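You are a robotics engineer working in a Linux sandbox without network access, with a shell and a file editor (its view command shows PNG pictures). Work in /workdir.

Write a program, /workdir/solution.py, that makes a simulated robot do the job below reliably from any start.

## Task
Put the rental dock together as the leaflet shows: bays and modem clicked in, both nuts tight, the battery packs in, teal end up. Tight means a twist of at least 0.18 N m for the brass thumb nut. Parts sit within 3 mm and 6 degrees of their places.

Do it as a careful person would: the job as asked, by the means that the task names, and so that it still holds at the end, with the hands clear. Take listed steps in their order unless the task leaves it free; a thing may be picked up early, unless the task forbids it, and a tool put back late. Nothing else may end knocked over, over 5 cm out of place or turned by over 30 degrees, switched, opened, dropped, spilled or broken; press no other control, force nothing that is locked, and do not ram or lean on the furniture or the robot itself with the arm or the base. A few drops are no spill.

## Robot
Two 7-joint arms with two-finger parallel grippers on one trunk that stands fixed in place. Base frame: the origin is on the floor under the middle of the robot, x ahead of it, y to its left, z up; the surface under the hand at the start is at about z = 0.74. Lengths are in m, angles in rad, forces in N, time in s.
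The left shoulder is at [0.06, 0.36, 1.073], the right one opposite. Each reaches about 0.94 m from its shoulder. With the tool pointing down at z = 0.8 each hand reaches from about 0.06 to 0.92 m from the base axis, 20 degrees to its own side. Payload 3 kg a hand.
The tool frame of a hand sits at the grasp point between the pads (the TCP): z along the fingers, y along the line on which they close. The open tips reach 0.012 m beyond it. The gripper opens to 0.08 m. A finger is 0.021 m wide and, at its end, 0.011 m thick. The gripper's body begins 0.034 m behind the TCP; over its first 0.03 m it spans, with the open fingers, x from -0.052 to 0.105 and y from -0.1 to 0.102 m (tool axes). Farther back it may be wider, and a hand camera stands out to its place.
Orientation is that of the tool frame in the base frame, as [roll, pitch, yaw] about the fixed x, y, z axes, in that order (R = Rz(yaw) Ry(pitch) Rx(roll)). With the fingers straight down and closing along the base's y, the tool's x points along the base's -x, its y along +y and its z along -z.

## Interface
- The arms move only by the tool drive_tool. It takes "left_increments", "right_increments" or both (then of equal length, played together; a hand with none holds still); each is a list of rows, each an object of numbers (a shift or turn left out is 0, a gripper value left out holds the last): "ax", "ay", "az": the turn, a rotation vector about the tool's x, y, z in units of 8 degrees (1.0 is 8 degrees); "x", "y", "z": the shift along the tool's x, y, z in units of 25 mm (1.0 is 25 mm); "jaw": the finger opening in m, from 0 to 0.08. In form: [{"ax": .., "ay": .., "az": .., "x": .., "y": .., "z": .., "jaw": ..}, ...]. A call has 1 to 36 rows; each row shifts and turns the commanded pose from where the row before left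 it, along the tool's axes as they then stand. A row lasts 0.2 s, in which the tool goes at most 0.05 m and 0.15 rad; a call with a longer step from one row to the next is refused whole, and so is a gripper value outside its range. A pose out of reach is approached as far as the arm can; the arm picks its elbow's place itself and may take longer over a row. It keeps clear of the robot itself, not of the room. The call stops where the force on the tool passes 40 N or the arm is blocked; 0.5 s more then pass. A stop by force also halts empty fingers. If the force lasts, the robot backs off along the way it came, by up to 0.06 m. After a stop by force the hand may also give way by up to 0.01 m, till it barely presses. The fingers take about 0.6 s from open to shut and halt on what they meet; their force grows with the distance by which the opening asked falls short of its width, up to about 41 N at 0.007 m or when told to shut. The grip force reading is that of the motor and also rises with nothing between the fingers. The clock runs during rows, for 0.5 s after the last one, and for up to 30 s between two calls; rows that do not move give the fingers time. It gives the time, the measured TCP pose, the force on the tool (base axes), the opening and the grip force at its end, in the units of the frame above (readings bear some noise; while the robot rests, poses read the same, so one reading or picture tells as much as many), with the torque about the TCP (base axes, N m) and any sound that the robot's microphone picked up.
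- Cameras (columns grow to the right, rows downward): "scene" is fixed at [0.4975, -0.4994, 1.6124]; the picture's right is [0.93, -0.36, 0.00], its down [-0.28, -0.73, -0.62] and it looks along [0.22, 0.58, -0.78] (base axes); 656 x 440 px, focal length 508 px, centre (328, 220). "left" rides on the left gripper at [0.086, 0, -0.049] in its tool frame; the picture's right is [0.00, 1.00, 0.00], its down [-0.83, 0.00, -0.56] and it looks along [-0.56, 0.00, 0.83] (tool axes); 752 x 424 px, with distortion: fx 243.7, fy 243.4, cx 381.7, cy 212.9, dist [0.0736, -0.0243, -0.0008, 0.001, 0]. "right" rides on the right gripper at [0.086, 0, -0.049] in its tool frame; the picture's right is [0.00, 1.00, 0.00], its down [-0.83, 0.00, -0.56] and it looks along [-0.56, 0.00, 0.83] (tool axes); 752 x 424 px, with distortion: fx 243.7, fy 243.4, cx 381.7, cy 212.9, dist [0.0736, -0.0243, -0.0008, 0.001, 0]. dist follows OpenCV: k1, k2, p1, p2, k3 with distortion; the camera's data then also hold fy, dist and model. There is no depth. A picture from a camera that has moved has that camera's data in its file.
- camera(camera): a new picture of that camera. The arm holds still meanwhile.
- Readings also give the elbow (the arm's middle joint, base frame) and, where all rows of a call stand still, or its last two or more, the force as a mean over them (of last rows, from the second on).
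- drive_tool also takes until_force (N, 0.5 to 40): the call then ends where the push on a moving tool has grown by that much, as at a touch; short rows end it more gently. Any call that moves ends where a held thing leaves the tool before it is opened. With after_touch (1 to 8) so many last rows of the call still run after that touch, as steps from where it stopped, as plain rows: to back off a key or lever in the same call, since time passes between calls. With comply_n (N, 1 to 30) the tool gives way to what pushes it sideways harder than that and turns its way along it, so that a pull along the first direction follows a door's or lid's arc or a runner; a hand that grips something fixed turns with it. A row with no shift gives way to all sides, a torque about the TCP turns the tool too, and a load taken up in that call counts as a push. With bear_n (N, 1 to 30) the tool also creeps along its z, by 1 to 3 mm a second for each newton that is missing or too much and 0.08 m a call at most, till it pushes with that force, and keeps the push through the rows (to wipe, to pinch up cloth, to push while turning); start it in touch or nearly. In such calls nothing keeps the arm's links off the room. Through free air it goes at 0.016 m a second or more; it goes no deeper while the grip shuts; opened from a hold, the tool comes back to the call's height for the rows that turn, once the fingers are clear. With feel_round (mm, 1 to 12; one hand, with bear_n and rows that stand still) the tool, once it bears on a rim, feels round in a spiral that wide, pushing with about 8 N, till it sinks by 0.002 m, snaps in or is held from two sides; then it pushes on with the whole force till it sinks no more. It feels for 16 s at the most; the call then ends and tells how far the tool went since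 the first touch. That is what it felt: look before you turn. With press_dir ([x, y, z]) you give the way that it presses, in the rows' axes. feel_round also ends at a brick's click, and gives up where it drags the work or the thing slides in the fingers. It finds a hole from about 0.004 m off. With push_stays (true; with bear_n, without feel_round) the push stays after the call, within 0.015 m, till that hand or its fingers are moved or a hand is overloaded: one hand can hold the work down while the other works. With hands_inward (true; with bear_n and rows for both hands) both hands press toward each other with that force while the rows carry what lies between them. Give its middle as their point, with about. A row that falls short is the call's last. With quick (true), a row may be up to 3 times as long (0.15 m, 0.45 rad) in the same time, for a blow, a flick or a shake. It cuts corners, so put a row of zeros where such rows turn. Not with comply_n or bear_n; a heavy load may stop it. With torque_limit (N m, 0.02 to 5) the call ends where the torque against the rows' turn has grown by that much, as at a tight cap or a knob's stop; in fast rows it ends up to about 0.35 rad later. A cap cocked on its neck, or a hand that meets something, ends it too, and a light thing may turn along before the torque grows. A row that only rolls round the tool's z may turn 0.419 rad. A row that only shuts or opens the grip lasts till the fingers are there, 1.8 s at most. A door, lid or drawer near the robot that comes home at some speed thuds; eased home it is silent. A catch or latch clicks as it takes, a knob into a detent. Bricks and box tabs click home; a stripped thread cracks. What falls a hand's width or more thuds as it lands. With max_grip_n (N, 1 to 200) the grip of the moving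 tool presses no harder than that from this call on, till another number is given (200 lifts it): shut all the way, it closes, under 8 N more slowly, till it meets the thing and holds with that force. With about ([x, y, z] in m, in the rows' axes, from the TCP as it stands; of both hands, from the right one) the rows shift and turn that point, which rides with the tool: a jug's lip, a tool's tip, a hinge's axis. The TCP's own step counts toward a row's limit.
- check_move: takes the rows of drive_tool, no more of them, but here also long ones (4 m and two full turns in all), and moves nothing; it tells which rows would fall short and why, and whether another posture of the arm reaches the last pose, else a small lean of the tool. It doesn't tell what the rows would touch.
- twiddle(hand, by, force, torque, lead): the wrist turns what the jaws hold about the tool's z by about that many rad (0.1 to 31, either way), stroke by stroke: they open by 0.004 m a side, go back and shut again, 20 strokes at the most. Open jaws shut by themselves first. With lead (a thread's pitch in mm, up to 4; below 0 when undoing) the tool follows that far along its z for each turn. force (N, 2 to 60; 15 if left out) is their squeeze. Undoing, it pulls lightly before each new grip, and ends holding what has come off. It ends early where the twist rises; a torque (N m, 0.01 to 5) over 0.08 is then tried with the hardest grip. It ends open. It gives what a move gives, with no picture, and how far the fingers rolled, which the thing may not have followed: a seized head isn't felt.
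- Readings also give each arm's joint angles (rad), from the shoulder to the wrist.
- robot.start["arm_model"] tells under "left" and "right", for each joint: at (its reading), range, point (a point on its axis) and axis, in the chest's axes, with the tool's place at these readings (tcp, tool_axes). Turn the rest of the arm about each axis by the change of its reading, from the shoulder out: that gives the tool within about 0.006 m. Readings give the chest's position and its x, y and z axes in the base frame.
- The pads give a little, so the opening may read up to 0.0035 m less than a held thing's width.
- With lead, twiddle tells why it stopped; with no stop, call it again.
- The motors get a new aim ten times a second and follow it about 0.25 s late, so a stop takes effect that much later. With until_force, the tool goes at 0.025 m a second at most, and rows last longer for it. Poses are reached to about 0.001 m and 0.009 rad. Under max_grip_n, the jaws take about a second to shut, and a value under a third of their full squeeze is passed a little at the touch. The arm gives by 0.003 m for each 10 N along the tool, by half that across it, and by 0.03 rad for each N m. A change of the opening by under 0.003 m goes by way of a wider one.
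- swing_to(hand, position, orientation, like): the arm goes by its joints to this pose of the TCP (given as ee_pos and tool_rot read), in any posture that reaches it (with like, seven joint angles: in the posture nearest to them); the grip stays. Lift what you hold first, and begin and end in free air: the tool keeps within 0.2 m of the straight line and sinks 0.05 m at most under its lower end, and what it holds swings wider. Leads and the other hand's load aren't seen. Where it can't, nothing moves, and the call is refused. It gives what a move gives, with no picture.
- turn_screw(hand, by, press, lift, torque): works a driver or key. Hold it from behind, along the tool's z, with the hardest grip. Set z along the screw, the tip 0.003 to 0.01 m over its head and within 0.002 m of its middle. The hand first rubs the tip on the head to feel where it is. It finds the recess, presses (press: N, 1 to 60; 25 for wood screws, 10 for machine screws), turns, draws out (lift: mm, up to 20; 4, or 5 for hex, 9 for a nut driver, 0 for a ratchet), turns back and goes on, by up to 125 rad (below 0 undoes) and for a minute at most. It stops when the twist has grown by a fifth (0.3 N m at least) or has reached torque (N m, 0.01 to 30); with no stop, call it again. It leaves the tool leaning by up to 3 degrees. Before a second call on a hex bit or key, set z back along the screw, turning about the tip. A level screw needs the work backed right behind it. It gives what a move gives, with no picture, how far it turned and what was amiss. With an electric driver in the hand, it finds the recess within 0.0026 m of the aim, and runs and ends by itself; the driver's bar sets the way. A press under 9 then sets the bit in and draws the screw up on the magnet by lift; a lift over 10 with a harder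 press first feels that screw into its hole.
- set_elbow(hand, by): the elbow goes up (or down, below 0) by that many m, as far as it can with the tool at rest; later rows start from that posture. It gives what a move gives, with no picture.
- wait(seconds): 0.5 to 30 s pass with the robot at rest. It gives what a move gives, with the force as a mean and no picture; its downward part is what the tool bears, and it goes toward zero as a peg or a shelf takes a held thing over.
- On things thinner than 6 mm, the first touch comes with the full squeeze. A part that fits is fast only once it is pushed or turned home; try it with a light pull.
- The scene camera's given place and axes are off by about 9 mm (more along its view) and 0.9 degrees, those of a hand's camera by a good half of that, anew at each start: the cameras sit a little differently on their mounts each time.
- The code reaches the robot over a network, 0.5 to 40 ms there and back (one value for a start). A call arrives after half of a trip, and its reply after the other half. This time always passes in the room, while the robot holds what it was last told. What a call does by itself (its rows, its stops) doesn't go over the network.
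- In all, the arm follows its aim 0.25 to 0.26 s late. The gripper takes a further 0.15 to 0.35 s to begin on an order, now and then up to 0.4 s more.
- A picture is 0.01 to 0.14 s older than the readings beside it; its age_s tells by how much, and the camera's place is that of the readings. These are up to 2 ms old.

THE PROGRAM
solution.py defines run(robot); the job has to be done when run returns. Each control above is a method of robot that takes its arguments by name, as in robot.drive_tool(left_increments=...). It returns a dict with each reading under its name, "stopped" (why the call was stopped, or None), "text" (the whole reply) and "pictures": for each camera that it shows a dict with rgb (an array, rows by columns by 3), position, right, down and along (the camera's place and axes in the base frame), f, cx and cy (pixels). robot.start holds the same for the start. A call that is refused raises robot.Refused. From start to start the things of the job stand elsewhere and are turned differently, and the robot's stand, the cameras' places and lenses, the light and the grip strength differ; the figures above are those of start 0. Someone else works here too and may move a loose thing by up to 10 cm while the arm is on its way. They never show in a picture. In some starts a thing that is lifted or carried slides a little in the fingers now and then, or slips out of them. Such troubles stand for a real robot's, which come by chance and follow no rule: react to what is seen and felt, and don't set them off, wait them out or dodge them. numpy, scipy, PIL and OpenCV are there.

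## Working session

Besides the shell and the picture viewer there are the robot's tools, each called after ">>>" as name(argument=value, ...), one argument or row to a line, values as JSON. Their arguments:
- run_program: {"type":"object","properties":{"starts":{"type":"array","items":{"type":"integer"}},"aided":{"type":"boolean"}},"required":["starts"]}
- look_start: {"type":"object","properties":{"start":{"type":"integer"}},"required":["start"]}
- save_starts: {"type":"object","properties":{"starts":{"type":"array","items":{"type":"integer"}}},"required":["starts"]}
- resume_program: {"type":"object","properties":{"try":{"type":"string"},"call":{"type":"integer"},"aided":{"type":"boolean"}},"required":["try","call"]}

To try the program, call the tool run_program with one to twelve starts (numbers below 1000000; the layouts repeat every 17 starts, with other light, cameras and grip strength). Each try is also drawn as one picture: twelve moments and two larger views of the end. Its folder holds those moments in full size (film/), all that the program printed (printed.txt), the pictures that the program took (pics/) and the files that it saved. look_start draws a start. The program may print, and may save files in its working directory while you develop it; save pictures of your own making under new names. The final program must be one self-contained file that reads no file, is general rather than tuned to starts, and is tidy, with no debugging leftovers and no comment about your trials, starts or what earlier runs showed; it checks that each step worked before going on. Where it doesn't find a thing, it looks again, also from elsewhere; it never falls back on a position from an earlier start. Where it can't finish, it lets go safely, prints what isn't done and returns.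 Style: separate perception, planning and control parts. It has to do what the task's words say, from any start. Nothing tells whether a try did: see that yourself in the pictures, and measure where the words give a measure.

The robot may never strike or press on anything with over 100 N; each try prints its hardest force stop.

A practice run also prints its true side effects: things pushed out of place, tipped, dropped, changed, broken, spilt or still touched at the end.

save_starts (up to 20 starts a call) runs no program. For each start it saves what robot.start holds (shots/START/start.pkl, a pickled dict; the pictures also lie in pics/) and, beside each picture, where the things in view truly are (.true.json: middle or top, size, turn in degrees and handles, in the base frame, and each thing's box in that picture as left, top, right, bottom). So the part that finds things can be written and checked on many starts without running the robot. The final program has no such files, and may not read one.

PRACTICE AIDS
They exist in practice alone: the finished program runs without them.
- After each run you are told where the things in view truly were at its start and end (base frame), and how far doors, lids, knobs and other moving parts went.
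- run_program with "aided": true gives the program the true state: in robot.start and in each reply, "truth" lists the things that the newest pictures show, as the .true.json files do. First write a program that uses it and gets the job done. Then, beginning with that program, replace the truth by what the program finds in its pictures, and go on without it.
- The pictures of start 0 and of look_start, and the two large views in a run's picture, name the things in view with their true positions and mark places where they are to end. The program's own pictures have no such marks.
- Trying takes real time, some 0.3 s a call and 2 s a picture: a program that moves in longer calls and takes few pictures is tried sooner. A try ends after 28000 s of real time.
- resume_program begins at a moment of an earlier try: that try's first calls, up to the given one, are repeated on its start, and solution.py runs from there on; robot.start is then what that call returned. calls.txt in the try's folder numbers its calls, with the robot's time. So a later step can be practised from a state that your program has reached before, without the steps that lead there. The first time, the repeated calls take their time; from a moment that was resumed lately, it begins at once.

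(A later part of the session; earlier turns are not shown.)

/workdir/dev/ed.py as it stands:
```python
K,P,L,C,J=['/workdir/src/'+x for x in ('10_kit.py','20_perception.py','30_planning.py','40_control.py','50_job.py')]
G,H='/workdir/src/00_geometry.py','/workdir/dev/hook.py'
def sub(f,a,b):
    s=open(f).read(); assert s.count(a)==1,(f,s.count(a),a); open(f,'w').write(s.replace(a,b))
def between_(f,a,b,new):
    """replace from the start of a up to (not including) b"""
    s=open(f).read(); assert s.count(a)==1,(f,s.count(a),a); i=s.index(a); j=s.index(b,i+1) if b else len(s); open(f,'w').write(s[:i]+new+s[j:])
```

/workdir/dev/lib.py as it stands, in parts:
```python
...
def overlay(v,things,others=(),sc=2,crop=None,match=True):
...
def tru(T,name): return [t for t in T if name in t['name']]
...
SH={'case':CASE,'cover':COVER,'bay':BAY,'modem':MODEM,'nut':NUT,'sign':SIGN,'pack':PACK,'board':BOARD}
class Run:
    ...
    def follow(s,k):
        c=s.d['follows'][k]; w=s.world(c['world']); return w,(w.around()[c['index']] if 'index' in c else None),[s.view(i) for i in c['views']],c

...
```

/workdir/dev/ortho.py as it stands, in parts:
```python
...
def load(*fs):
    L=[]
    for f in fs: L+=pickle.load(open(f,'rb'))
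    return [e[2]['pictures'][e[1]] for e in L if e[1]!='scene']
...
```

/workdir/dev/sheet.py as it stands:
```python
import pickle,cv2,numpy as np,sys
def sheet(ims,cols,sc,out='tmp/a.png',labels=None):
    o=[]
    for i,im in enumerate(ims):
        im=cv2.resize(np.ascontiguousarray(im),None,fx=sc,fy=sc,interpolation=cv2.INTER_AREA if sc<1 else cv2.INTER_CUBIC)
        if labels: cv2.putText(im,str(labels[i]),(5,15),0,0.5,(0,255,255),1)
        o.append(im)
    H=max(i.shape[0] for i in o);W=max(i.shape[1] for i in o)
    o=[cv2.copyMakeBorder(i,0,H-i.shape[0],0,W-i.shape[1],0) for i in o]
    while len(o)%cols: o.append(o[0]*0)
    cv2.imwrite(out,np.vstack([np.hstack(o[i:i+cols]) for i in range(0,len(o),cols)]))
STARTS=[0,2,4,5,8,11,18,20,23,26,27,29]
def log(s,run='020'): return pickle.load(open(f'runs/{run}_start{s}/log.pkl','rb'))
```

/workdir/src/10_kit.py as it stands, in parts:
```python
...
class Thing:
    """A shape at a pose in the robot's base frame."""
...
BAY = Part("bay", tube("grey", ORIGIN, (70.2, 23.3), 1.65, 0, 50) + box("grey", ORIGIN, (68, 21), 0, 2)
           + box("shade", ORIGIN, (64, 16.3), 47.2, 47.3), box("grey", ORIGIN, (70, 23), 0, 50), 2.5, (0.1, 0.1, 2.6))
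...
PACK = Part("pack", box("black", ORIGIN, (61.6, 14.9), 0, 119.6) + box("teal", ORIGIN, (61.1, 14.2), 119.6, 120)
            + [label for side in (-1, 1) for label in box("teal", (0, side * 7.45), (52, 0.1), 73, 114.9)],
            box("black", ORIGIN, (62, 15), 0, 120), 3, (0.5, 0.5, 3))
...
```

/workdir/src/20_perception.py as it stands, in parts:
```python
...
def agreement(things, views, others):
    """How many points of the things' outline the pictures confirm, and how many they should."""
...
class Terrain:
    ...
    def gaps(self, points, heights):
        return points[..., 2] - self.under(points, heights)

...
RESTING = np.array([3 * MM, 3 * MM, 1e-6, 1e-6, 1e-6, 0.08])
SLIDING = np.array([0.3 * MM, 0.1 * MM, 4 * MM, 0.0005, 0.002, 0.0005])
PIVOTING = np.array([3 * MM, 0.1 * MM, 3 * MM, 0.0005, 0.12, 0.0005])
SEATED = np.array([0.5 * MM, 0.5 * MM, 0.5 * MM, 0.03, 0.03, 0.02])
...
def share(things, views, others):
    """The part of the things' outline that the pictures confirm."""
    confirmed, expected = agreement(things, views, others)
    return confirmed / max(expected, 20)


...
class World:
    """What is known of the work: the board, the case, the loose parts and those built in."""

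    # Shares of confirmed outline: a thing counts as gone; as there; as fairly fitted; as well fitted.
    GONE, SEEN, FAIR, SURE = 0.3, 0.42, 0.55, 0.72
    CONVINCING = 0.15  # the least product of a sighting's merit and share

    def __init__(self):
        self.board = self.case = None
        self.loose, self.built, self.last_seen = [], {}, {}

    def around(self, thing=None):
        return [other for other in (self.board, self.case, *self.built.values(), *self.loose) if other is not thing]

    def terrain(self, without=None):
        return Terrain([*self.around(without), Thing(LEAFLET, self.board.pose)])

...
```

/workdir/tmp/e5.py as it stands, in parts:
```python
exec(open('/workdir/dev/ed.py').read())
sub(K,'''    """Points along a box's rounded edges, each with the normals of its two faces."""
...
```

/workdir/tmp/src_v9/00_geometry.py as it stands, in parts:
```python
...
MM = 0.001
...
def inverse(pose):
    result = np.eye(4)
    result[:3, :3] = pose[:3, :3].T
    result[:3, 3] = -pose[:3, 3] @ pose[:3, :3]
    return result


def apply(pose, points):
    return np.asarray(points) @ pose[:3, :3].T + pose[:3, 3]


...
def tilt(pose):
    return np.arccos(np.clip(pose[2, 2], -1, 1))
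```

View /workdir/tmp/a.png

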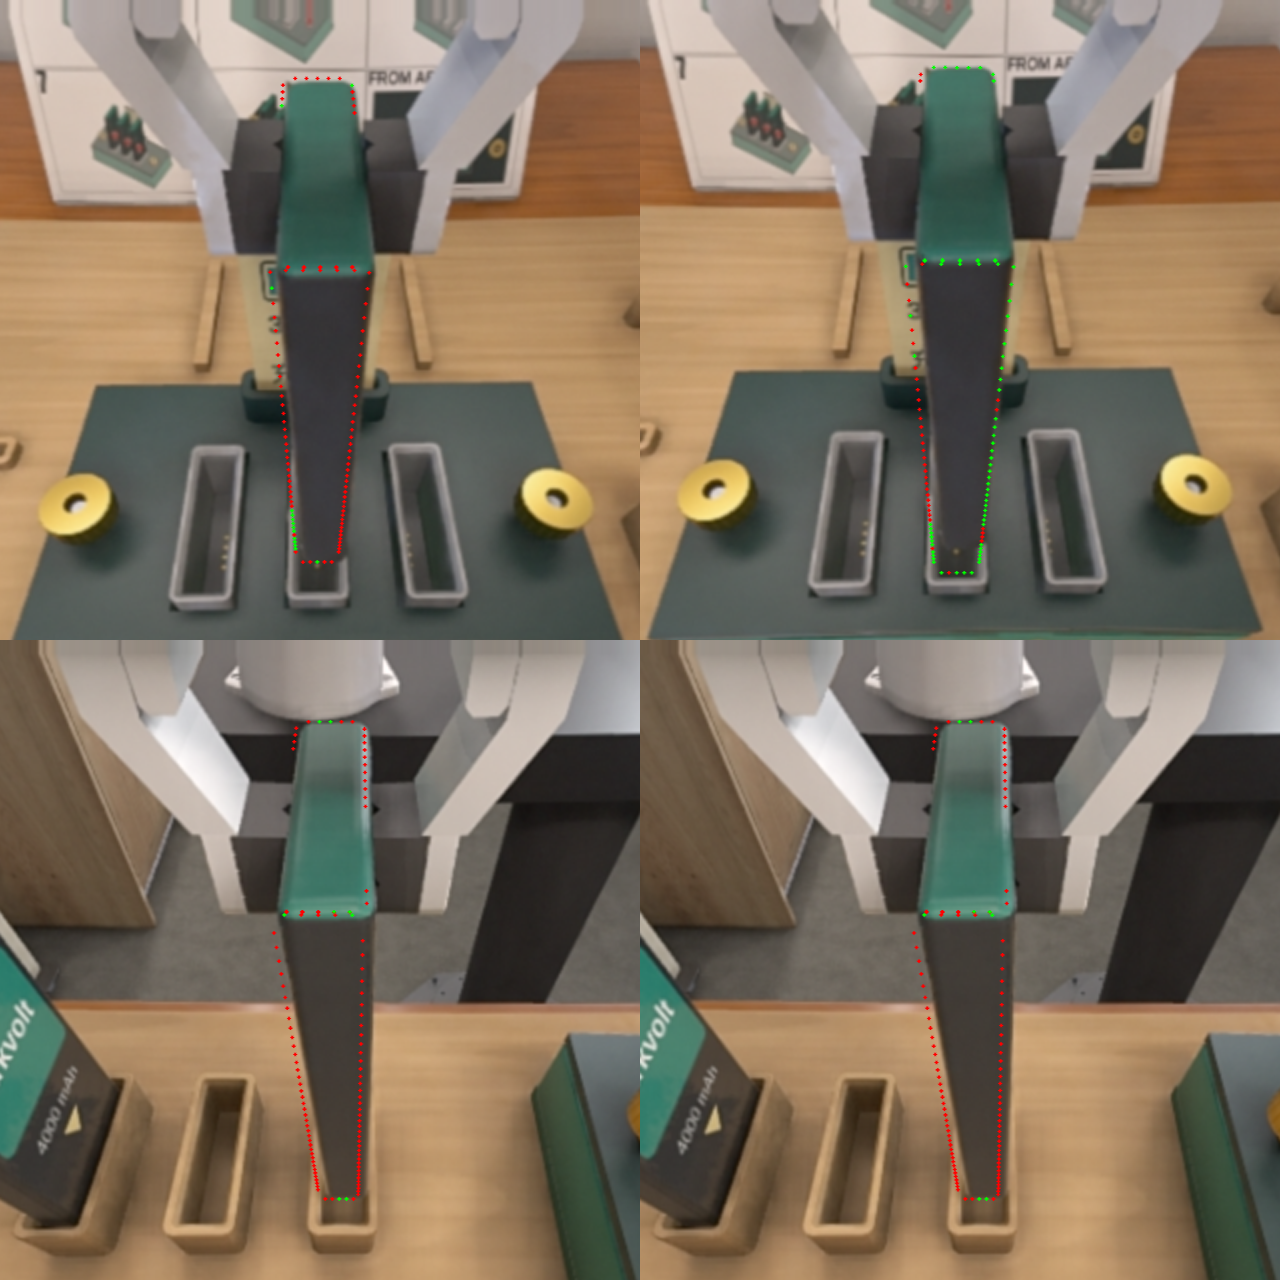

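```bash
cd /workdir && export OMP_NUM_THREADS=1 OPENBLAS_NUM_THREADS=1 && cat > dev/f2.py <<'E'
# held follows with another sideways spread
exec(open('dev/lib.py').read())
from multiprocessing import Pool
def err(t,T):
    nm={'modem':'plug'}.get(t.shape.name,t.shape.name); c=[x for x in T if x['name'].endswith(nm)]
    if not c: return np.ones(3)*99
    x=min(c,key=lambda x:np.linalg.norm(np.array(x['centre'])-t.middle)); return (t.middle-x['centre'])*1e3
def one(name):
    R=Run(name); out=[]
    for k,c in enumerate(R.d['follows']):
        if 'index' not in c or c['spread'] is None or len(c['spread'])!=2: continue
        row=[]
        for ys in (0.1,0.4,0.8):
            w,t,V,c=R.follow(k); sp=[s.copy() for s in c['spread']]; e0=err(t,V[-1].truth); b=t.middle
            for s in sp: s[1]=ys*MM
            ok=w.follow(t,V,sp,c['frame']); row.append((ok,share([t],V,w.around(t)),err(t,V[-1].truth),(t.middle-b)@c['frame'][:3,:3]*1e3))
        out.append((name,k,t.shape.name,e0,row))
    return out
if __name__=='__main__':
    with Pool(2) as p: res=sum(p.map(one,sorted(os.path.basename(d) for d in glob.glob('runs/029_*'))),[])
    pickle.dump(res,open('tmp/f2.pkl','wb'))
    for part in SH:
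        r=[x for x in res if x[2]==part and np.linalg.norm(x[3])<12]
        if r: print(part,len(r),*['| ok %d share %.2f err %.2f bad %d dy %.2f'%(sum(x[4][i][0] for x in r),np.mean([x[4][i][1] for x in r]),np.median([np.linalg.norm(x[4][i][2]) for x in r]),sum(np.linalg.norm(x[4][i][2])>3.5 for x in r),np.std([x[4][i][3][1] for x in r])) for i in range(3)])
    for x in res:
        e=[np.linalg.norm(y[2]) for y in x[4]]
        if max(e)>3.5 and np.linalg.norm(x[3])<12: print(x[0],x[1],x[2],x[3].round(1),*['| %d %.2f %s'%(y[0],y[1],y[2].round(1)) for y in x[4]])
E
time python dev/f2.py
```

```text
cover 28 | ok 28 share 0.68 err 1.32 bad 1 dy 0.17 | ok 28 share 0.72 err 1.26 bad 1 dy 0.65 | ok 28 share 0.73 err 1.39 bad 1 dy 1.12
bay 115 | ok 113 share 0.75 err 0.95 bad 4 dy 0.18 | ok 114 share 0.77 err 0.95 bad 4 dy 0.41 | ok 114 share 0.77 err 0.96 bad 4 dy 0.45
modem 29 | ok 29 share 0.75 err 0.80 bad 1 dy 0.03 | ok 29 share 0.76 err 0.91 bad 1 dy 0.31 | ok 29 share 0.77 err 1.00 bad 1 dy 0.44
nut 46 | ok 41 share 0.69 err 1.10 bad 3 dy 0.10 | ok 42 share 0.71 err 1.23 bad 3 dy 0.38 | ok 42 share 0.72 err 1.28 bad 4 dy 0.62
sign 25 | ok 25 share 0.83 err 1.22 bad 3 dy 0.20 | ok 25 share 0.93 err 1.19 bad 0 dy 0.64 | ok 25 share 0.93 err 1.21 bad 0 dy 0.66
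pack 271 | ok 270 share 0.80 err 1.28 bad 24 dy 0.18 | ok 271 share 0.83 err 1.33 bad 25 dy 0.50 | ok 271 share 0.84 err 1.33 bad 25 dy 0.58
029_start54 74 bay [ 0.2 -0.4  5. ] | 1 0.88 [0.2 0.9 7.4] | 1 0.88 [0.3 0.9 7.4] | 1 0.88 [0.3 0.9 7.4]
029_start54 75 bay [ 6.8 -0.1  1.4] | 1 0.77 [ 7.4 -0.2 -2.1] | 1 0.77 [ 7.5 -0.4 -2.1] | 1 0.80 [ 7.5 -0.5 -2.1]
029_start54 76 bay [ 7.9  0.  -2.9] | 1 0.74 [ 7.3  0.  -0. ] | 1 0.76 [ 7.3  0.1 -0. ] | 1 0.78 [ 7.3  0.1 -0. ]
029_start56 57 cover [-0.7 -0.1  1.5] | 1 0.50 [ 0.7  0.1 -7.5] | 1 0.56 [-0.4  1.3  0. ] | 1 0.58 [-0.4  1.4 -0. ]
029_start56 58 cover [ 0.2 -0.2 -7.2] | 1 0.51 [-0.6 -0.5 -1.1] | 1 0.47 [ 0.3 -0.2 -6.6] | 1 0.50 [ 0.2  1.4 -5.3]
029_start56 99 sign [ 0.8 -0.8  0.3] | 1 0.59 [-3.  -0.6 -1.8] | 1 0.93 [-0.7  0.4 -0.2] | 1 0.93 [-0.7  0.5 -0.2]
029_start57 89 nut [ 1.6 -2.2  0.9] | 0 0.25 [ 1.6 -2.2  0.9] | 1 0.44 [ 1.6 -2.1  2.2] | 1 0.44 [ 1.4 -2.6  2.1]
029_start57 99 nut [ 0.6  1.4 -5.2] | 0 0.07 [ 0.6  1.4 -5.2] | 0 0.07 [ 0.6  1.4 -5.2] | 0 0.07 [ 0.6  1.4 -5.2]
029_start57 104 nut [-1.   1.9 -7.4] | 0 0.21 [-1.   1.9 -7.4] | 0 0.21 [-1.   1.9 -7.4] | 0 0.21 [-1.   1.9 -7.4]
029_start57 109 nut [ 1.7  0.7 -3.9] | 0 0.17 [ 1.7  0.7 -3.9] | 0 0.17 [ 1.7  0.7 -3.9] | 0 0.17 [ 1.7  0.7 -3.9]
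029_start58 105 pack [0.6 0.6 0.2] | 1 0.68 [-7.2  0.7  2.9] | 1 0.64 [ 0.5 -0.4 -0.5] | 1 0.69 [ 0.6 -0.5 -0.5]
029_start58 107 pack [-8.5  0.5  3.3] | 1 0.71 [-8.6  0.8  2.8] | 1 0.70 [-6.9  0.6  2.2] | 1 0.70 [-7.3  0.6  2.5]
029_start58 109 pack [-9.6  1.8  3.1] | 1 0.76 [-8.2  1.6  2.6] | 1 0.74 [-8.2  1.7  2.6] | 1 0.72 [-8.2  1.7  2.6]
029_start58 111 pack [-9.8  0.9  3.6] | 1 0.69 [-8.5  0.8  2.8] | 1 0.69 [-8.   0.7  2.6] | 1 0.69 [-8.   0.7  2.6]
029_start58 113 pack [-10.    1.    3.9] | 1 0.60 [-8.2  0.9  2.9] | 1 0.61 [-8.2  0.8  2.8] | 1 0.58 [-10.3  -0.4   1.4]
029_start58 115 pack [-8.2  0.6  3.3] | 1 0.65 [-7.5  0.7  2.7] | 1 0.64 [-7.7  1.   2.8] | 1 0.61 [-7.5  1.1  2.7]
029_start58 117 pack [ 8.9 -1.7  3.2] | 1 0.57 [ 8.4 -2.1  0.7] | 1 0.60 [ 8.7 -2.4  0.5] | 1 0.60 [ 8.5 -2.4  0.2]
029_start59 142 pack [ 0.2  3.2 -1.1] | 1 0.50 [ 0.   3.2 -1.5] | 1 0.50 [ 0.2  3.4 -1.7] | 1 0.48 [ 0.3  3.6 -1.7]
029_start59 147 pack [-1. -1. -1.] | 1 0.54 [-8.7 -1.  -4.3] | 1 0.75 [-1.1 -0.  -1.4] | 1 0.77 [-1.1  0.1 -1.4]
029_start59 148 pack [-10.4  -0.4  -5.4] | 1 0.57 [-9.4 -0.5 -4.9] | 1 0.55 [-10.2  -1.   -5.2] | 1 0.54 [-10.3  -1.1  -5.3]
029_start59 149 pack [-10.1  -0.4  -4.4] | 1 0.55 [-10.1  -0.5  -5.4] | 1 0.55 [-10.4  -0.6  -5.4] | 1 0.55 [-10.4  -0.6  -5.4]
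029_start59 150 pack [-10.3  -1.   -4.8] | 1 0.52 [-9.8 -1.1 -5.1] | 1 0.54 [-10.2  -1.4  -5.2] | 1 0.54 [-10.3  -1.4  -5.2]
029_start59 151 pack [-10.2  -0.7  -4.7] | 1 0.54 [-10.2  -0.8  -5. ] | 1 0.56 [-10.6  -1.2  -5. ] | 1 0.55 [-10.7  -1.2  -5. ]
029_start59 152 pack [11.2  0.5 -4.2] | 1 0.57 [11.   0.4 -5.2] | 1 0.55 [11.1  0.2 -5.2] | 1 0.55 [11.1  0.2 -5.2]
029_start59 254 pack [-0.   8.9 -0.1] | 1 0.98 [-0.4  0.6 -0.6] | 1 0.55 [ 0.6  8.6 -1.2] | 1 0.56 [ 0.9  8.7 -1.3]
029_start59 274 pack [ 0.1 -4.2 -3.3] | 1 0.56 [ 0.2 -1.9 -5.3] | 1 0.57 [-0.3 -1.8 -5. ] | 1 0.60 [-0.9 -2.  -5. ]
029_start59 275 pack [ 0.6 -4.4 -3.2] | 1 0.60 [ 0.9 -3.  -4.5] | 1 0.58 [-0.1 -2.2 -4.4] | 1 0.65 [-0.8 -2.2 -4.4]
029_start59 393 pack [ 0.6  0.7 -2.3] | 1 0.63 [ 0.5 -0.8 -3.6] | 1 0.68 [-0.2 -1.1 -3.5] | 1 0.71 [-0.6 -1.5 -3.6]
029_start59 394 pack [-0.3 -3.1 -1.8] | 1 0.68 [-0.1  1.4 -3.8] | 1 0.68 [-0.   1.4 -3.9] | 1 0.68 [-0.3  1.5 -3.8]
029_start59 413 pack [ 0.7  3.  -2.4] | 1 0.70 [ 0.7  0.7 -0.8] | 1 0.60 [ 0.   1.5 -4.3] | 1 0.61 [-0.3  0.8 -4.3]
029_start59 414 pack [ 1.2 -3.4 -2.3] | 1 0.64 [ 1.3  1.5 -4.3] | 1 0.65 [ 1.   1.5 -4.1] | 1 0.65 [-0.4 -2.2 -4.2]
029_start60 129 sign [-0.   0.7 -1.7] | 1 0.78 [ 0.3  0.9 -4.8] | 1 1.00 [ 0.6  0.6 -1.3] | 1 1.00 [ 0.7  0.6 -1.2]
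029_start60 130 sign [ 5.  -0.3  1.6] | 1 0.79 [3.5 0.1 1.3] | 1 0.91 [2.8 0.5 1.4] | 1 0.93 [2.8 0.6 1.4]
029_start60 148 pack [-1.7 -0.4 -7.4] | 1 0.56 [-1.9 -0.4 -1.7] | 1 0.77 [-1.7  0.3 -8.2] | 1 0.78 [-1.8  0.1 -8.8]
029_start60 165 pack [ 2.  -0.6  0.5] | 1 0.76 [-3.9 -0.7 -2.5] | 1 0.79 [ 1.8  0.3 -0.1] | 1 0.79 [ 1.9  0.4 -0. ]
029_start60 167 pack [ 4.6  0.9 -1.1] | 1 0.68 [ 4.5  0.9 -2.8] | 1 0.68 [ 4.5  0.8 -2.8] | 1 0.83 [ 3.8  0.8 -2.2]
029_start60 175 pack [ 2.6  0.8 -7.8] | 1 0.62 [ 3.1  0.7 -1.2] | 1 0.74 [ 2.5  0.5 -3.2] | 1 0.75 [ 2.4  0.3 -3.3]
029_start60 184 pack [-2.9 -0.  -7.1] | 1 0.53 [-3.3 -0.3 -2.3] | 1 0.80 [ -2.7   0.4 -10.2] | 1 0.80 [ -2.7   0.4 -10.1]
029_start60 193 pack [-0.7 -0.5 -9.7] | 1 0.90 [-0.6 -0.3  0. ] | 1 0.70 [-0.4 -0.2 -3.9] | 1 0.92 [-0.9 -0.5  0.4]
029_start60 203 pack [-2.7 -0.  -3. ] | 1 0.71 [-2.6 -0.  -2.5] | 1 0.71 [-2.6 -0.1 -2.6] | 1 0.71 [-2.6 -0.1 -2.6]
029_start60 211 pack [ 0.9 -0.1 -8.7] | 1 0.75 [ 0.6  0.1 -6.5] | 1 0.86 [ 0.6  0.2 -0.1] | 1 0.88 [ 0.7  0.2 -0.1]
029_start61 40 bay [-0.  -0.1  0.6] | 1 0.57 [ 1.2 -2.6 -2.1] | 1 0.78 [-0.9 -0.7 -0. ] | 1 0.78 [-0.9 -0.7 -0. ]
029_start61 41 bay [-3.3 -0.4 -1.5] | 1 0.70 [-2.5 -0.6 -0.9] | 1 0.69 [-3.2  0.1 -1.7] | 1 0.70 [-3.3  0.3 -1.7]
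029_start61 64 modem [-4.8  8.4  0.9] | 1 0.61 [-5.7  9.9  7.6] | 1 0.61 [-5.7  9.9  7.6] | 1 0.61 [-5.7  9.9  7.6]
029_start61 206 pack [ 1.8  1.7 -8.6] | 1 0.48 [ 1.4  1.9 -1.3] | 1 0.50 [ 0.7  1.6 -0.8] | 1 0.62 [-0.2 -0.2 -4.6]
real	3m0.516s
user	5m39.798s
sys	0m4.563s
```

```bash
cd /workdir && export OMP_NUM_THREADS=1 OPENBLAS_NUM_THREADS=1 && python - <<'E'
exec(open('dev/ed.py').read())
sub(P,'SLIDING = np.array([0.3 * MM, 0.1 * MM,','SLIDING = np.array([0.3 * MM, 0.5 * MM,')
sub(P,'PIVOTING = np.array([3 * MM, 0.1 * MM,','PIVOTING = np.array([3 * MM, 0.5 * MM,')
E
grep -n -B8 -A10 "follow#148 " runs/029_start60/dev.txt | cut -c1-200;  grep -n -B6 -A4 "follow#184 " runs/029_start60/dev.txt | cut -c1-200
cat > tmp/t.py <<'E'
exec(open('dev/lib.py').read())
ims=[]
for name,k in (('029_start60',147),('029_start60',148),('029_start60',184)):
    R=Run(name); w,t,V,c=R.follow(k)
    O=w.around(t); sp=[s.copy() for s in c['spread']]
    for s in sp: s[1]=0.5*MM
    ims.append(overlay(V[0],[t],O,sc=2,crop=(520,640))); print(agreement([t],V,O))
    w.follow(t,V,sp,c['frame']); print(agreement([t],V,O))
    ims.append(overlay(V[0],[t],O,sc=2,crop=(520,640)))
cv2.imwrite('tmp/a.png',np.vstack([np.hstack(ims[::2]),np.hstack(ims[1::2])]))
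E
python tmp/t.py
```

```text
340-1334  1910 plan right pack direct from (0.626 -0.275 0.808) t0 w15 o23 lean 0.0/0.0 yaw 0.0/0.0 cost 0.10 15s
341-1338  1934    follow#145 pack  ok 0.78/87 d (0.0 -0.5 -0.0) (0.0 0.0 0.6) err(0.9 -0.2 0.2) y1 tilt0.0/0
342-1342  1939    follow#146 pack  ok 0.71/207 d (0.1 0.0 -0.0) (-0.0 -0.0 -0.2) err(1.0 -0.2 0.2) y0 tilt0.0/0
343-1344  1940    drive r until=4 (0.6260 -0.2745 0.8634) F (1.3 -0.5 0.0) T0.00 w 0.0228 
344-1346  1945    took 0.0145 36.2
345-1349  1948    follow#147 pack held ok 0.76/107 d (0.2 -0.0 -0.5) (0.0 -0.1 -0.0) err(0.8 0.1 -0.3) y0 tilt0.3/1
346-1350  1948    drive r  (0.6395 -0.0349 0.9956) F (-0.8 -0.5 1.0) T-0.01 w 0.0146 row 19: the force on the tool passed its limit at 47 N (the readings are from after the stop)
347-1350  1953 TROUBLE in lower the right arm did not get where it was sent (stopped in row 19 (right hand): the force on the tool passed its limit at 47 N (the readings are from after the stop); the 
348:1355  1963    follow#148 pack held ok 0.73/108 d (-0.3 0.3 -3.5) (0.0 -0.0 0.0) err(-2.1 -0.1 -10.9) y-0 tilt0.2/1
349-1361  1968    follow#149 pack held ok 0.72/105 d (-0.1 0.1 10.4) (-0.0 -0.0 0.0) err(-2.3 0.6 -1.5) y-0 tilt0.1/1
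350-1366  1971    drive r until=4 (0.6254 -0.2191 0.8834) F (0.6 0.5 1.3) T0.01 w 0.0146 row 9: touch
351-1367  1974    FEEL ["right joints allow a turn about the tool's z of: [5.585, -1.396]", 'the right tool went since the first touch: [-0.0034, -0.0004, -0.0272]', 'stops so far: 1, the hardest at 4
352-1367  1974    drive r bear_=8 feel_=4 (0.6220 -0.2192 0.8559) F (-0.2 -0.1 0.7) T-0.02 w 0.0146 row 2: it sank and bears again, or is held from two sides
353-1372  1986 hunt None
354-1407  2027    follow#150 case  ok 0.70/6644 d (-0.2 0.1 0.0) (-0.0 -0.0 -0.1) err(1.0 0.2 0.1) y-0 tilt0.0/0
355-1407  2027 stock#151 7 views 16s missing ['pack']
356-1407  2027        case (0.653 -0.039 0.783) 0.87 err(1.0 0.2 0.1) y-0 tilt0.0/0
357-1436  2081    follow#152 case  ok 0.69/13686 d (0.1 -0.0 0.0) (0.0 0.0 0.0) err(1.1 0.1 0.1) y-0 tilt0.0/0
358-1436  2081 stock#153 13 views 11s missing ['pack']
426-1739  2611    follow#182 pack  ok 0.76/208 d (-0.1 0.1 -0.0) (-0.0 -0.0 -0.1) err(0.6 0.2 0.2) y0 tilt0.0/0
427-1741  2612    drive r until=4 (0.6274 -0.2196 0.8632) F (0.1 -0.6 -0.1) T0.04 w 0.0219 
428-1743  2617    took 0.0145 36.7
429-1747  2622    follow#183 pack held ok 0.74/107 d (0.2 0.0 -0.3) (-0.0 0.0 -0.0) err(1.5 0.0 -0.4) y0 tilt0.1/0
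430-1748  2622    drive r  (0.6420 -0.0378 0.9963) F (-0.5 0.4 -0.2) T0.01 w 0.0146 row 17: the force on the tool passed its limit at 48 N (the readings are from after the stop)
431-1748  2626 TROUBLE in lower the right arm did not get where it was sent (stopped in row 17 (right hand): the force on the tool passed its limit at 48 N (the readings are from after the stop); the 
432:1753  2636    follow#184 pack held ok 0.73/110 d (-0.1 0.2 -4.5) (-0.0 -0.0 0.0) err(-3.0 0.1 -11.6) y-0 tilt0.1/1
433-1756  2638    follow#185 pack held ok 0.74/108 d (0.0 0.0 1.5) (-0.0 -0.0 0.0) err(-3.1 -0.5 -10.1) y0 tilt0.0/1
434-1758  2639    drive r until=4 (0.6261 -0.2210 0.8834) F (-0.3 -0.2 -0.4) T-0.01 w 0.0146 row 18: touch
435-1759  2643    FEEL ["right joints allow a turn about the tool's z of: [5.585, -1.396]", 'the right tool went since the first touch: [-0.0038, 0.0019, -0.0272]', 'stops so far: 5, the hardest at 48
436-1759  2643    drive r bear_=8 feel_=4 (0.6222 -0.2189 0.8561) F (0.3 -0.1 0.3) T0.02 w 0.0146 row 2: it sank and bears again, or is held from two sides
(np.int64(85), 106)
(np.int64(92), 107)
(np.int64(44), 106)
(np.int64(83), 106)
(np.int64(41), 107)
(np.int64(85), 106)
```

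View /workdir/tmp/a.png

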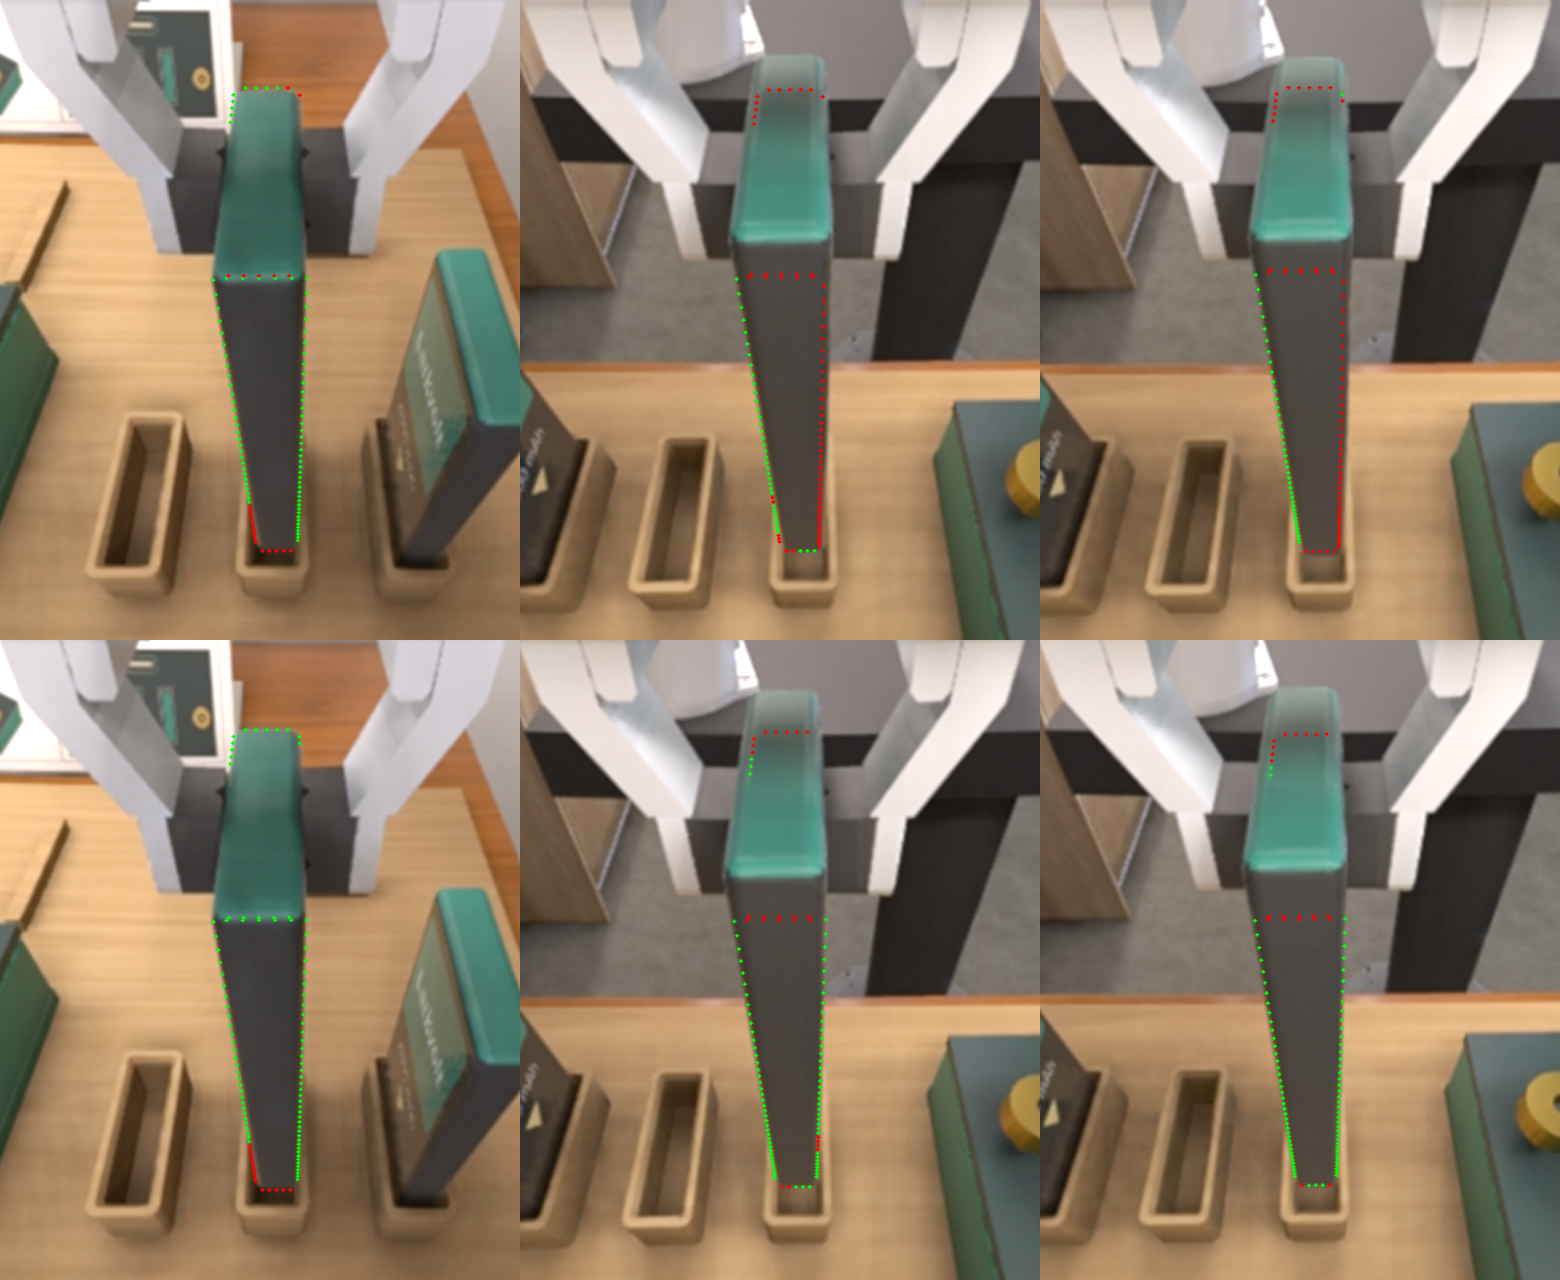

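```bash
cd /workdir && export OMP_NUM_THREADS=1 OPENBLAS_NUM_THREADS=1 && cat > dev/f3.py <<'E'
# follows with another early stop
exec(open('dev/f2.py').read().split('def one')[0])
def one(name):
    R=Run(name); out=[]
    for k,c in enumerate(R.d['follows']):
        if 'index' not in c or c['index']==1 or k>215: continue
        row=[]; w,t,V,c=R.follow(k); p0=t.pose; held=c['spread'] is not None and len(c['spread'])==2
        sp=c['spread'] and [s.copy() for s in c['spread']]; e0=err(t,V[-1].truth)
        if held:
            for s in sp: s[1]=0.5*MM
        for sure in (0.72,0.86):
            t.pose=p0; w.SURE=sure; t0=time.time(); ok=w.follow(t,V,sp,c['frame']); row.append((ok,share([t],V,w.around(t)),err(t,V[-1].truth),time.time()-t0))
        out.append((name,k,t.shape.name+' held'*held,e0,row))
    return out
if __name__=='__main__':
    with Pool(2) as p: res=sum(p.map(one,sorted(os.path.basename(d) for d in glob.glob('runs/029_*')),1),[])
    for part in sorted({x[2] for x in res}):
        r=[x for x in res if x[2]==part and np.linalg.norm(x[3])<12]
        if r: print(part,len(r),*['| ok %d share %.2f err %.2f bad %d t %.2f'%(sum(x[4][i][0] for x in r),np.mean([x[4][i][1] for x in r]),np.median([np.linalg.norm(x[4][i][2]) for x in r]),sum(np.linalg.norm(x[4][i][2])>3.5 for x in r),np.mean([x[4][i][3] for x in r])) for i in range(2)])
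    for x in res:
        e=[np.linalg.norm(y[2]) for y in x[4]]
        if abs(e[0]-e[1])>1.2 and np.linalg.norm(x[3])<12: print(x[0],x[1],x[2],x[3].round(1),*['| %d %.2f %s'%(y[0],y[1],y[2].round(1)) for y in x[4]])
E
time python dev/f3.py
```

```text
bay 122 | ok 121 share 0.87 err 0.97 bad 0 t 0.07 | ok 121 share 0.87 err 0.97 bad 0 t 0.16
bay held 115 | ok 114 share 0.77 err 0.96 bad 4 t 0.15 | ok 114 share 0.78 err 0.96 bad 4 t 0.37
cover 29 | ok 29 share 0.77 err 0.95 bad 2 t 0.16 | ok 29 share 0.78 err 0.95 bad 2 t 0.69
cover held 28 | ok 28 share 0.72 err 1.26 bad 1 t 0.31 | ok 28 share 0.72 err 1.26 bad 1 t 0.53
modem 33 | ok 32 share 0.84 err 1.30 bad 4 t 0.08 | ok 32 share 0.84 err 1.30 bad 4 t 0.17
modem held 29 | ok 29 share 0.77 err 0.95 bad 1 t 0.13 | ok 29 share 0.77 err 0.99 bad 1 t 0.25
nut 58 | ok 57 share 0.77 err 1.26 bad 8 t 0.15 | ok 57 share 0.77 err 1.26 bad 8 t 0.31
nut held 46 | ok 41 share 0.71 err 1.25 bad 3 t 0.21 | ok 41 share 0.71 err 1.25 bad 3 t 0.28
pack 99 | ok 99 share 0.85 err 1.14 bad 1 t 0.06 | ok 99 share 0.86 err 1.12 bad 2 t 0.22
pack held 121 | ok 121 share 0.80 err 1.39 bad 17 t 0.12 | ok 121 share 0.81 err 1.39 bad 14 t 0.20
sign 28 | ok 28 share 0.94 err 1.05 bad 0 t 0.03 | ok 28 share 0.94 err 1.05 bad 0 t 0.09
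sign held 25 | ok 25 share 0.93 err 1.20 bad 0 t 0.03 | ok 25 share 0.93 err 1.20 bad 0 t 0.03
029_start58 102 pack [-1.2  0.6  0.4] | 1 0.74 [-1.2 -1.  -2. ] | 1 0.83 [-2.4 -0.8 -2.8]
029_start60 148 pack held [-1.7 -0.4 -7.4] | 1 0.78 [-1.8  0.1 -8.8] | 1 0.82 [-1.5  0.  -1.5]
029_start60 175 pack held [ 2.6  0.8 -7.8] | 1 0.74 [ 2.5  0.5 -3.3] | 1 0.94 [ 2.5  0.2 -1. ]
029_start60 184 pack held [-2.9 -0.  -7.1] | 1 0.80 [ -2.7   0.4 -10.1] | 1 0.85 [-2.8  0.4 -1.9]
real	2m59.021s
user	5m14.826s
sys	0m3.455s
```

```bash
cd /workdir && export OMP_NUM_THREADS=1 OPENBLAS_NUM_THREADS=1 && python - <<'E'
exec(open('dev/ed.py').read())
sub(P,'0.3, 0.42, 0.55, 0.72','0.3, 0.42, 0.55, 0.85')
E
timeout 570 python dev/s2.py
```

```text
114
54 20 3v 3s BAD ['bay e1 t17 s0.89'] left []
57 135 3v 6s BAD ['sign e4 t1 s0.79'] left []
57 295 3v 7s  [] left [('pack', 0, 3), ('pack', 99, 3)]
58 27 3v 4s BAD ['bay e2 t35 s0.83'] left []
58 75 3v 4s  [] left [('nut', 46, 3)]
59 206 10v 16s  [] left [('pack', 3, 6)]
59 208 16v 30s  [] left [('pack', 3, 6)]
59 217 3v 9s  [] left [('pack', 3, 3)]
59 250 3v 11s  [] left [('pack', 4, 3)]
59 352 3v 13s  [] left [('pack', 48, 3)]
59 354 10v 28s  [] left [('pack', 48, 6)]
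59 356 16v 36s  [] left [('pack', 48, 6)]
60 246 3v 13s  [] left [('pack', 6, 3)]
```

```bash
cd /workdir && export OMP_NUM_THREADS=1 OPENBLAS_NUM_THREADS=1 && cat dev/s3.py dev/see.py; python dev/s3.py 57:295 59:206 59:217 59:250 59:352 60:246 54:20 58:27
```

```text
import pickle,numpy as np,sys
res=pickle.load(open('/workdir/tmp/s2.pkl','rb'))
f=lambda r:'[m%.2f s%.2f n%d v%d c%.2f%s e%.0f t%.0f%s]'%(r['merit'],r['share'],r['raw'][1],r['raw'][2],r['raw'][3],'F' if r['raw'][4] else '',*r['err'],'' if r['bears'] else ' X')
if len(sys.argv)>1:
    for r in res:
        if '%s:%d'%(r['name'][9:],r['k']) in sys.argv[1:] or sys.argv[1]=='all':
            for n,rows in r['log']: print(r['name'][9:],r['k'],n,*map(f,sorted(rows,key=lambda r:-r['merit'])[:3]))
else:
    D={}
    for r in res:
        for n,rows in r['log']:
            g=[x['merit'] for x in rows if x['err'][0]<6 and x['err'][1]<10]; b=[x['merit'] for x in rows if x['err'][0]>25 and x['share']>0.42]
            d=D.setdefault(n,([],[])); d[0].extend(sorted(g)[-1:]); d[1].extend(sorted(b)[-1:])
    for n,(g,b) in D.items(): print(n,len(g),'good',np.round(sorted(g)[:10],2),np.median(g).round(2),'far',np.round(sorted(b)[-8:],2))
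# see.py RUN:k:part ... : crops of a stock-taking's views round the true place of the unknown part
exec(open('dev/falls.py').read().replace("__name__=='__main__'","False"))
sc=float(os.environ.get('SC',2)); W,H=map(int,os.environ.get('WH','400,340').split(',')); ims=[];lab=[]; N=int(os.environ.get('N',3))
for a in sys.argv[1:]:
    name,k,part=a.split(':'); R=Run(name if '_' in name else '029_start'+name); k=int(k); w,out=unknown(R,k); x=[x for n,x in out if n==part][int(os.environ.get("I",-1))]
    V=nearest_views(R.follow(k)[2],np.array(x['centre']),0,N)
    for v in (V*N)[:N]:
        im=cv2.resize((255*(np.clip(v.rgb,0,255)/255)**0.8).astype(np.uint8)[...,::-1],None,fx=sc,fy=sc,interpolation=cv2.INTER_CUBIC)
        c=v.project(np.array(x['centre']))*sc; ims.append(cv2.getRectSubPix(im,(W,H),(round(c[0])+.5,round(c[1])+.5))[::-1,::-1]); lab.append(a)
sheet(ims,1600//W//N*N,1,labels=lab)
54 20 bay [m0.80 s0.89 n304 v3 c0.59 e1 t17] [m0.79 s0.94 n258 v3 c0.59 e2 t0] [m0.76 s0.89 n258 v3 c0.58 e2 t21]
57 295 pack [m0.70 s0.62 n638 v3 c0.35 e3 t3] [m0.51 s0.52 n641 v3 c0.33 e6 t5] [m0.42 s0.41 n739 v3 c0.29F e4 t9]
57 295 pack [m0.13 s0.75 n124 v3 c0.02 e6 t6 X] [m0.11 s0.59 n100 v3 c0.06 e101 t26 X] [m0.08 s0.80 n61 v3 c0.02 e102 t154 X]
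58 27 bay [m0.77 s0.95 n484 v3 c0.39 e2 t1] [m0.63 s0.83 n524 v3 c0.31 e2 t35] [m0.62 s0.82 n523 v3 c0.31 e1 t35]
59 206 pack [m0.52 s0.83 n670 v6 c0.11 e2 t2 X] [m0.13 s0.39 n655 v6 c0.08F e6 t3 X] [m0.05 s0.00 n0 v1 c0.05 e322 t45]
59 217 pack [m0.58 s0.85 n407 v3 c0.13 e2 t2 X] [m0.58 s0.85 n407 v3 c0.13 e2 t2 X] [m0.16 s0.41 n392 v3 c0.09F e6 t3 X]
59 250 pack [m0.67 s0.79 n461 v3 c0.23 e2 t2 X] [m0.65 s0.80 n461 v3 c0.20 e2 t2 X] [m0.09 s0.61 n295 v3 c-0.06 e3 t173 X]
59 352 pack [m1.16 s0.81 n651 v3 c0.50 e2 t0 X] [m0.57 s0.73 n521 v3 c0.14 e3 t3 X] [m0.56 s0.73 n521 v3 c0.14 e3 t3 X]
59 352 pack [m1.16 s0.80 n651 v3 c0.50 e2 t0 X] [m1.14 s0.80 n650 v3 c0.48 e2 t0 X] [m0.40 s0.66 n173 v3 c0.28 e33 t33 X]
60 246 pack [m0.46 s0.76 n365 v3 c0.14 e4 t5 X] [m0.45 s0.73 n362 v3 c0.15 e4 t3 X] [m0.40 s0.78 n317 v3 c0.06F e1 t0]
60 246 pack [m0.49 s0.78 n362 v3 c0.15 e4 t4 X] [m0.44 s0.73 n361 v3 c0.15 e4 t3 X] [m0.38 s0.66 n363 v3 c0.15 e7 t5 X]
60 246 modem [m0.07 s0.00 n0 v1 c0.07 e811 t39 X] [m0.07 s0.00 n0 v1 c0.07 e806 t15] [m0.07 s0.00 n0 v1 c0.07 e808 t12]
```

```bash
cd /workdir && export OMP_NUM_THREADS=1 OPENBLAS_NUM_THREADS=1 && cat > tmp/t.py <<'E'
exec(open('dev/falls.py').read().replace("__name__=='__main__'","False"))
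res=pickle.load(open('tmp/s2.pkl','rb'))
for r in res:
    if '%s:%d'%(r['name'][9:],r['k']) in '57:295 59:206 59:217 59:250 59:352 60:246 58:27'.split():
        R=Run(r['name']); w,_,V,c=R.follow(r['k']); T=[x for v in V for x in v.truth]; ic=inverse(w.case.pose)
        print(r['name'],r['k'],'built',list(w.built),'new',r['new'],'miss',r['miss'])
        print('  case err',(w.case.middle-tru(T,'case')[0]['centre'])*1e3)
        print('  true',{(x['name'],tuple((apply(ic,x['centre'])*1e3).round().tolist()),x['tilt']) for x in T if 'pack' in x['name']})
        print('  known',[(t.shape.name,(apply(ic,t.middle)*1e3).round().tolist(),round(np.degrees(tilt(t.pose)))) for t in w.around()[2:] if t.shape in (PACK,BAY)])
        n,rows=r['log'][-1]; b=max(rows,key=lambda x:x['merit']); t=Thing(SH[n],b['pose']); te=w.terrain(); pts=apply(t.pose,t.shape.skin)
        print('  best',n,(apply(ic,t.middle)*1e3).round(),'gap %.1f sunk %.2f'%(te.gaps(pts,te.narrow).min()*1e3,(te.gaps(pts,te.exact)<-0.005).mean()))
E
python tmp/t.py; SC=2 WH=500,420 python dev/see.py 59:217:pack 59:352:pack 60:246:pack
```

```text
029_start57 295 built ['bay 1', 'bay 2', 'bay 3', 'modem', 'cover', 'nut 1', 'nut 2', 'sign', 'pack 2'] new [('pack', np.float64(2.7203160770325368), np.float64(3.319847292485761), np.float64(0.6238244514106583))] miss ['pack']
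  case err [-0.7  -0.46 -0.  ]
  true {('slim battery pack', (37.0, 97.0, 63.0), 99), ('slim battery pack', (-14.0, -0.0, 80.0), 0), ('slim battery pack', (-14.0, -45.0, 80.0), 0)}
  known [('bay', [-15.0, 45.0, 37.0], 0), ('bay', [-15.0, -0.0, 37.0], 1), ('bay', [-15.0, -45.0, 37.0], 1), ('pack', [-15.0, 0.0, 80.0], 0)]
  best pack [-14. -51.  81.] gap -42.3 sunk 0.16
029_start58 27 built ['bay 1', 'bay 2'] new [('bay', np.float64(1.506610745646079), np.float64(0.8677563511343607), np.float64(0.9545454545454546))] miss []
  case err [ 0.85 -0.67  0.2 ]
  true {('slim battery pack', (-26.0, -179.0, 60.0), 0), ('slim battery pack', (-26.0, -289.0, 59.0), 0), ('slim battery pack', (-26.0, -234.0, 59.0), 0)}
  known [('bay', [-15.0, 45.0, 37.0], 1), ('bay', [-15.0, -0.0, 37.0], 0), ('pack', [-25.0, -180.0, 60.0], 0), ('pack', [-25.0, -235.0, 60.0], 0), ('pack', [-25.0, -290.0, 60.0], 0)]
  best bay [91. 52. 49.] gap -4.7 sunk 0.00
029_start59 206 built ['bay 1', 'bay 2', 'bay 3', 'modem', 'cover', 'nut 1', 'nut 2', 'sign'] new [] miss ['pack']
  case err [ -2.47 -11.91   0.19]
  true {('slim battery pack', (-12.0, 16.0, 80.0), 3), ('slim battery pack', (-16.0, -307.0, 60.0), 0), ('slim battery pack', (-20.0, -198.0, 60.0), 0)}
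  known [('bay', [-15.0, 45.0, 37.0], 0), ('bay', [-15.0, 1.0, 37.0], 0), ('bay', [-15.0, -46.0, 38.0], 0), ('pack', [-20.0, -198.0, 60.0], 0), ('pack', [-16.0, -307.0, 60.0], 0)]
  best pack [-13.  17.  79.] gap -42.7 sunk 0.17
029_start59 217 built ['bay 1', 'bay 2', 'bay 3', 'modem', 'cover', 'nut 1', 'nut 2', 'sign'] new [] miss ['pack']
  case err [ -2.47 -11.91   0.19]
  true {('slim battery pack', (-12.0, 16.0, 80.0), 3), ('slim battery pack', (-16.0, -307.0, 60.0), 0), ('slim battery pack', (-20.0, -198.0, 60.0), 0)}
  known [('bay', [-15.0, 45.0, 37.0], 0), ('bay', [-15.0, 1.0, 37.0], 0), ('bay', [-15.0, -46.0, 38.0], 0), ('pack', [-19.0, -197.0, 60.0], 0), ('pack', [-16.0, -307.0, 60.0], 0)]
  best pack [-13.  18.  80.] gap -42.5 sunk 0.16
029_start59 250 built ['bay 1', 'bay 2', 'bay 3', 'modem', 'cover', 'nut 1', 'nut 2', 'sign'] new [] miss ['pack']
  case err [ -3.47 -24.91   0.19]
  true {('slim battery pack', (-16.0, -307.0, 60.0), 0), ('slim battery pack', (-18.0, -252.0, 60.0), 0), ('slim battery pack', (-12.0, 28.0, 81.0), 4)}
  known [('bay', [-15.0, 45.0, 37.0], 0), ('bay', [-15.0, 1.0, 37.0], 0), ('bay', [-15.0, -46.0, 38.0], 0), ('pack', [-18.0, -252.0, 60.0], 0), ('pack', [-16.0, -307.0, 60.0], 0)]
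  best pack [-12.  30.  81.] gap -41.0 sunk 0.14
029_start59 352 built ['bay 1', 'bay 2', 'bay 3', 'modem', 'cover', 'nut 1', 'nut 2', 'sign'] new [('pack', np.float64(2.8851334046316484), np.float64(2.9883464523775634), np.float64(0.7332053742802304))] miss ['pack']
  case err [ -3.47 -36.91   0.19]
  true {('slim battery pack', (-11.0, 40.0, 81.0), 4), ('slim battery pack', (-16.0, -306.0, 60.0), 0), ('slim battery pack', (-17.0, -118.0, 45.0), 48)}
  known [('bay', [-15.0, 45.0, 37.0], 0), ('bay', [-15.0, 1.0, 37.0], 0), ('bay', [-15.0, -46.0, 38.0], 0), ('pack', [-16.0, -307.0, 60.0], 0)]
  best pack [ -17. -116.   43.] gap -35.7 sunk 0.14
029_start60 246 built ['bay 1', 'bay 2', 'bay 3', 'cover', 'nut 1', 'nut 2', 'sign'] new [('pack', np.float64(1.0598863507461191), np.float64(8.537736462515939e-07), np.float64(0.7791798107255521))] miss ['pack', 'modem']
  case err [  0.23 -21.82   0.07]
  true {('slim battery pack', (-28.0, -181.0, 60.0), 0), ('slim battery pack', (-27.0, -291.0, 60.0), 0), ('slim battery pack', (-14.0, 28.0, 81.0), 6)}
  known [('bay', [-15.0, 45.0, 37.0], 1), ('bay', [-15.0, -0.0, 37.0], 0), ('bay', [-15.0, -45.0, 37.0], 0), ('pack', [-26.0, -291.0, 60.0], 0)]
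  best modem [122. 406.  13.] gap 8.3 sunk 0.00
```

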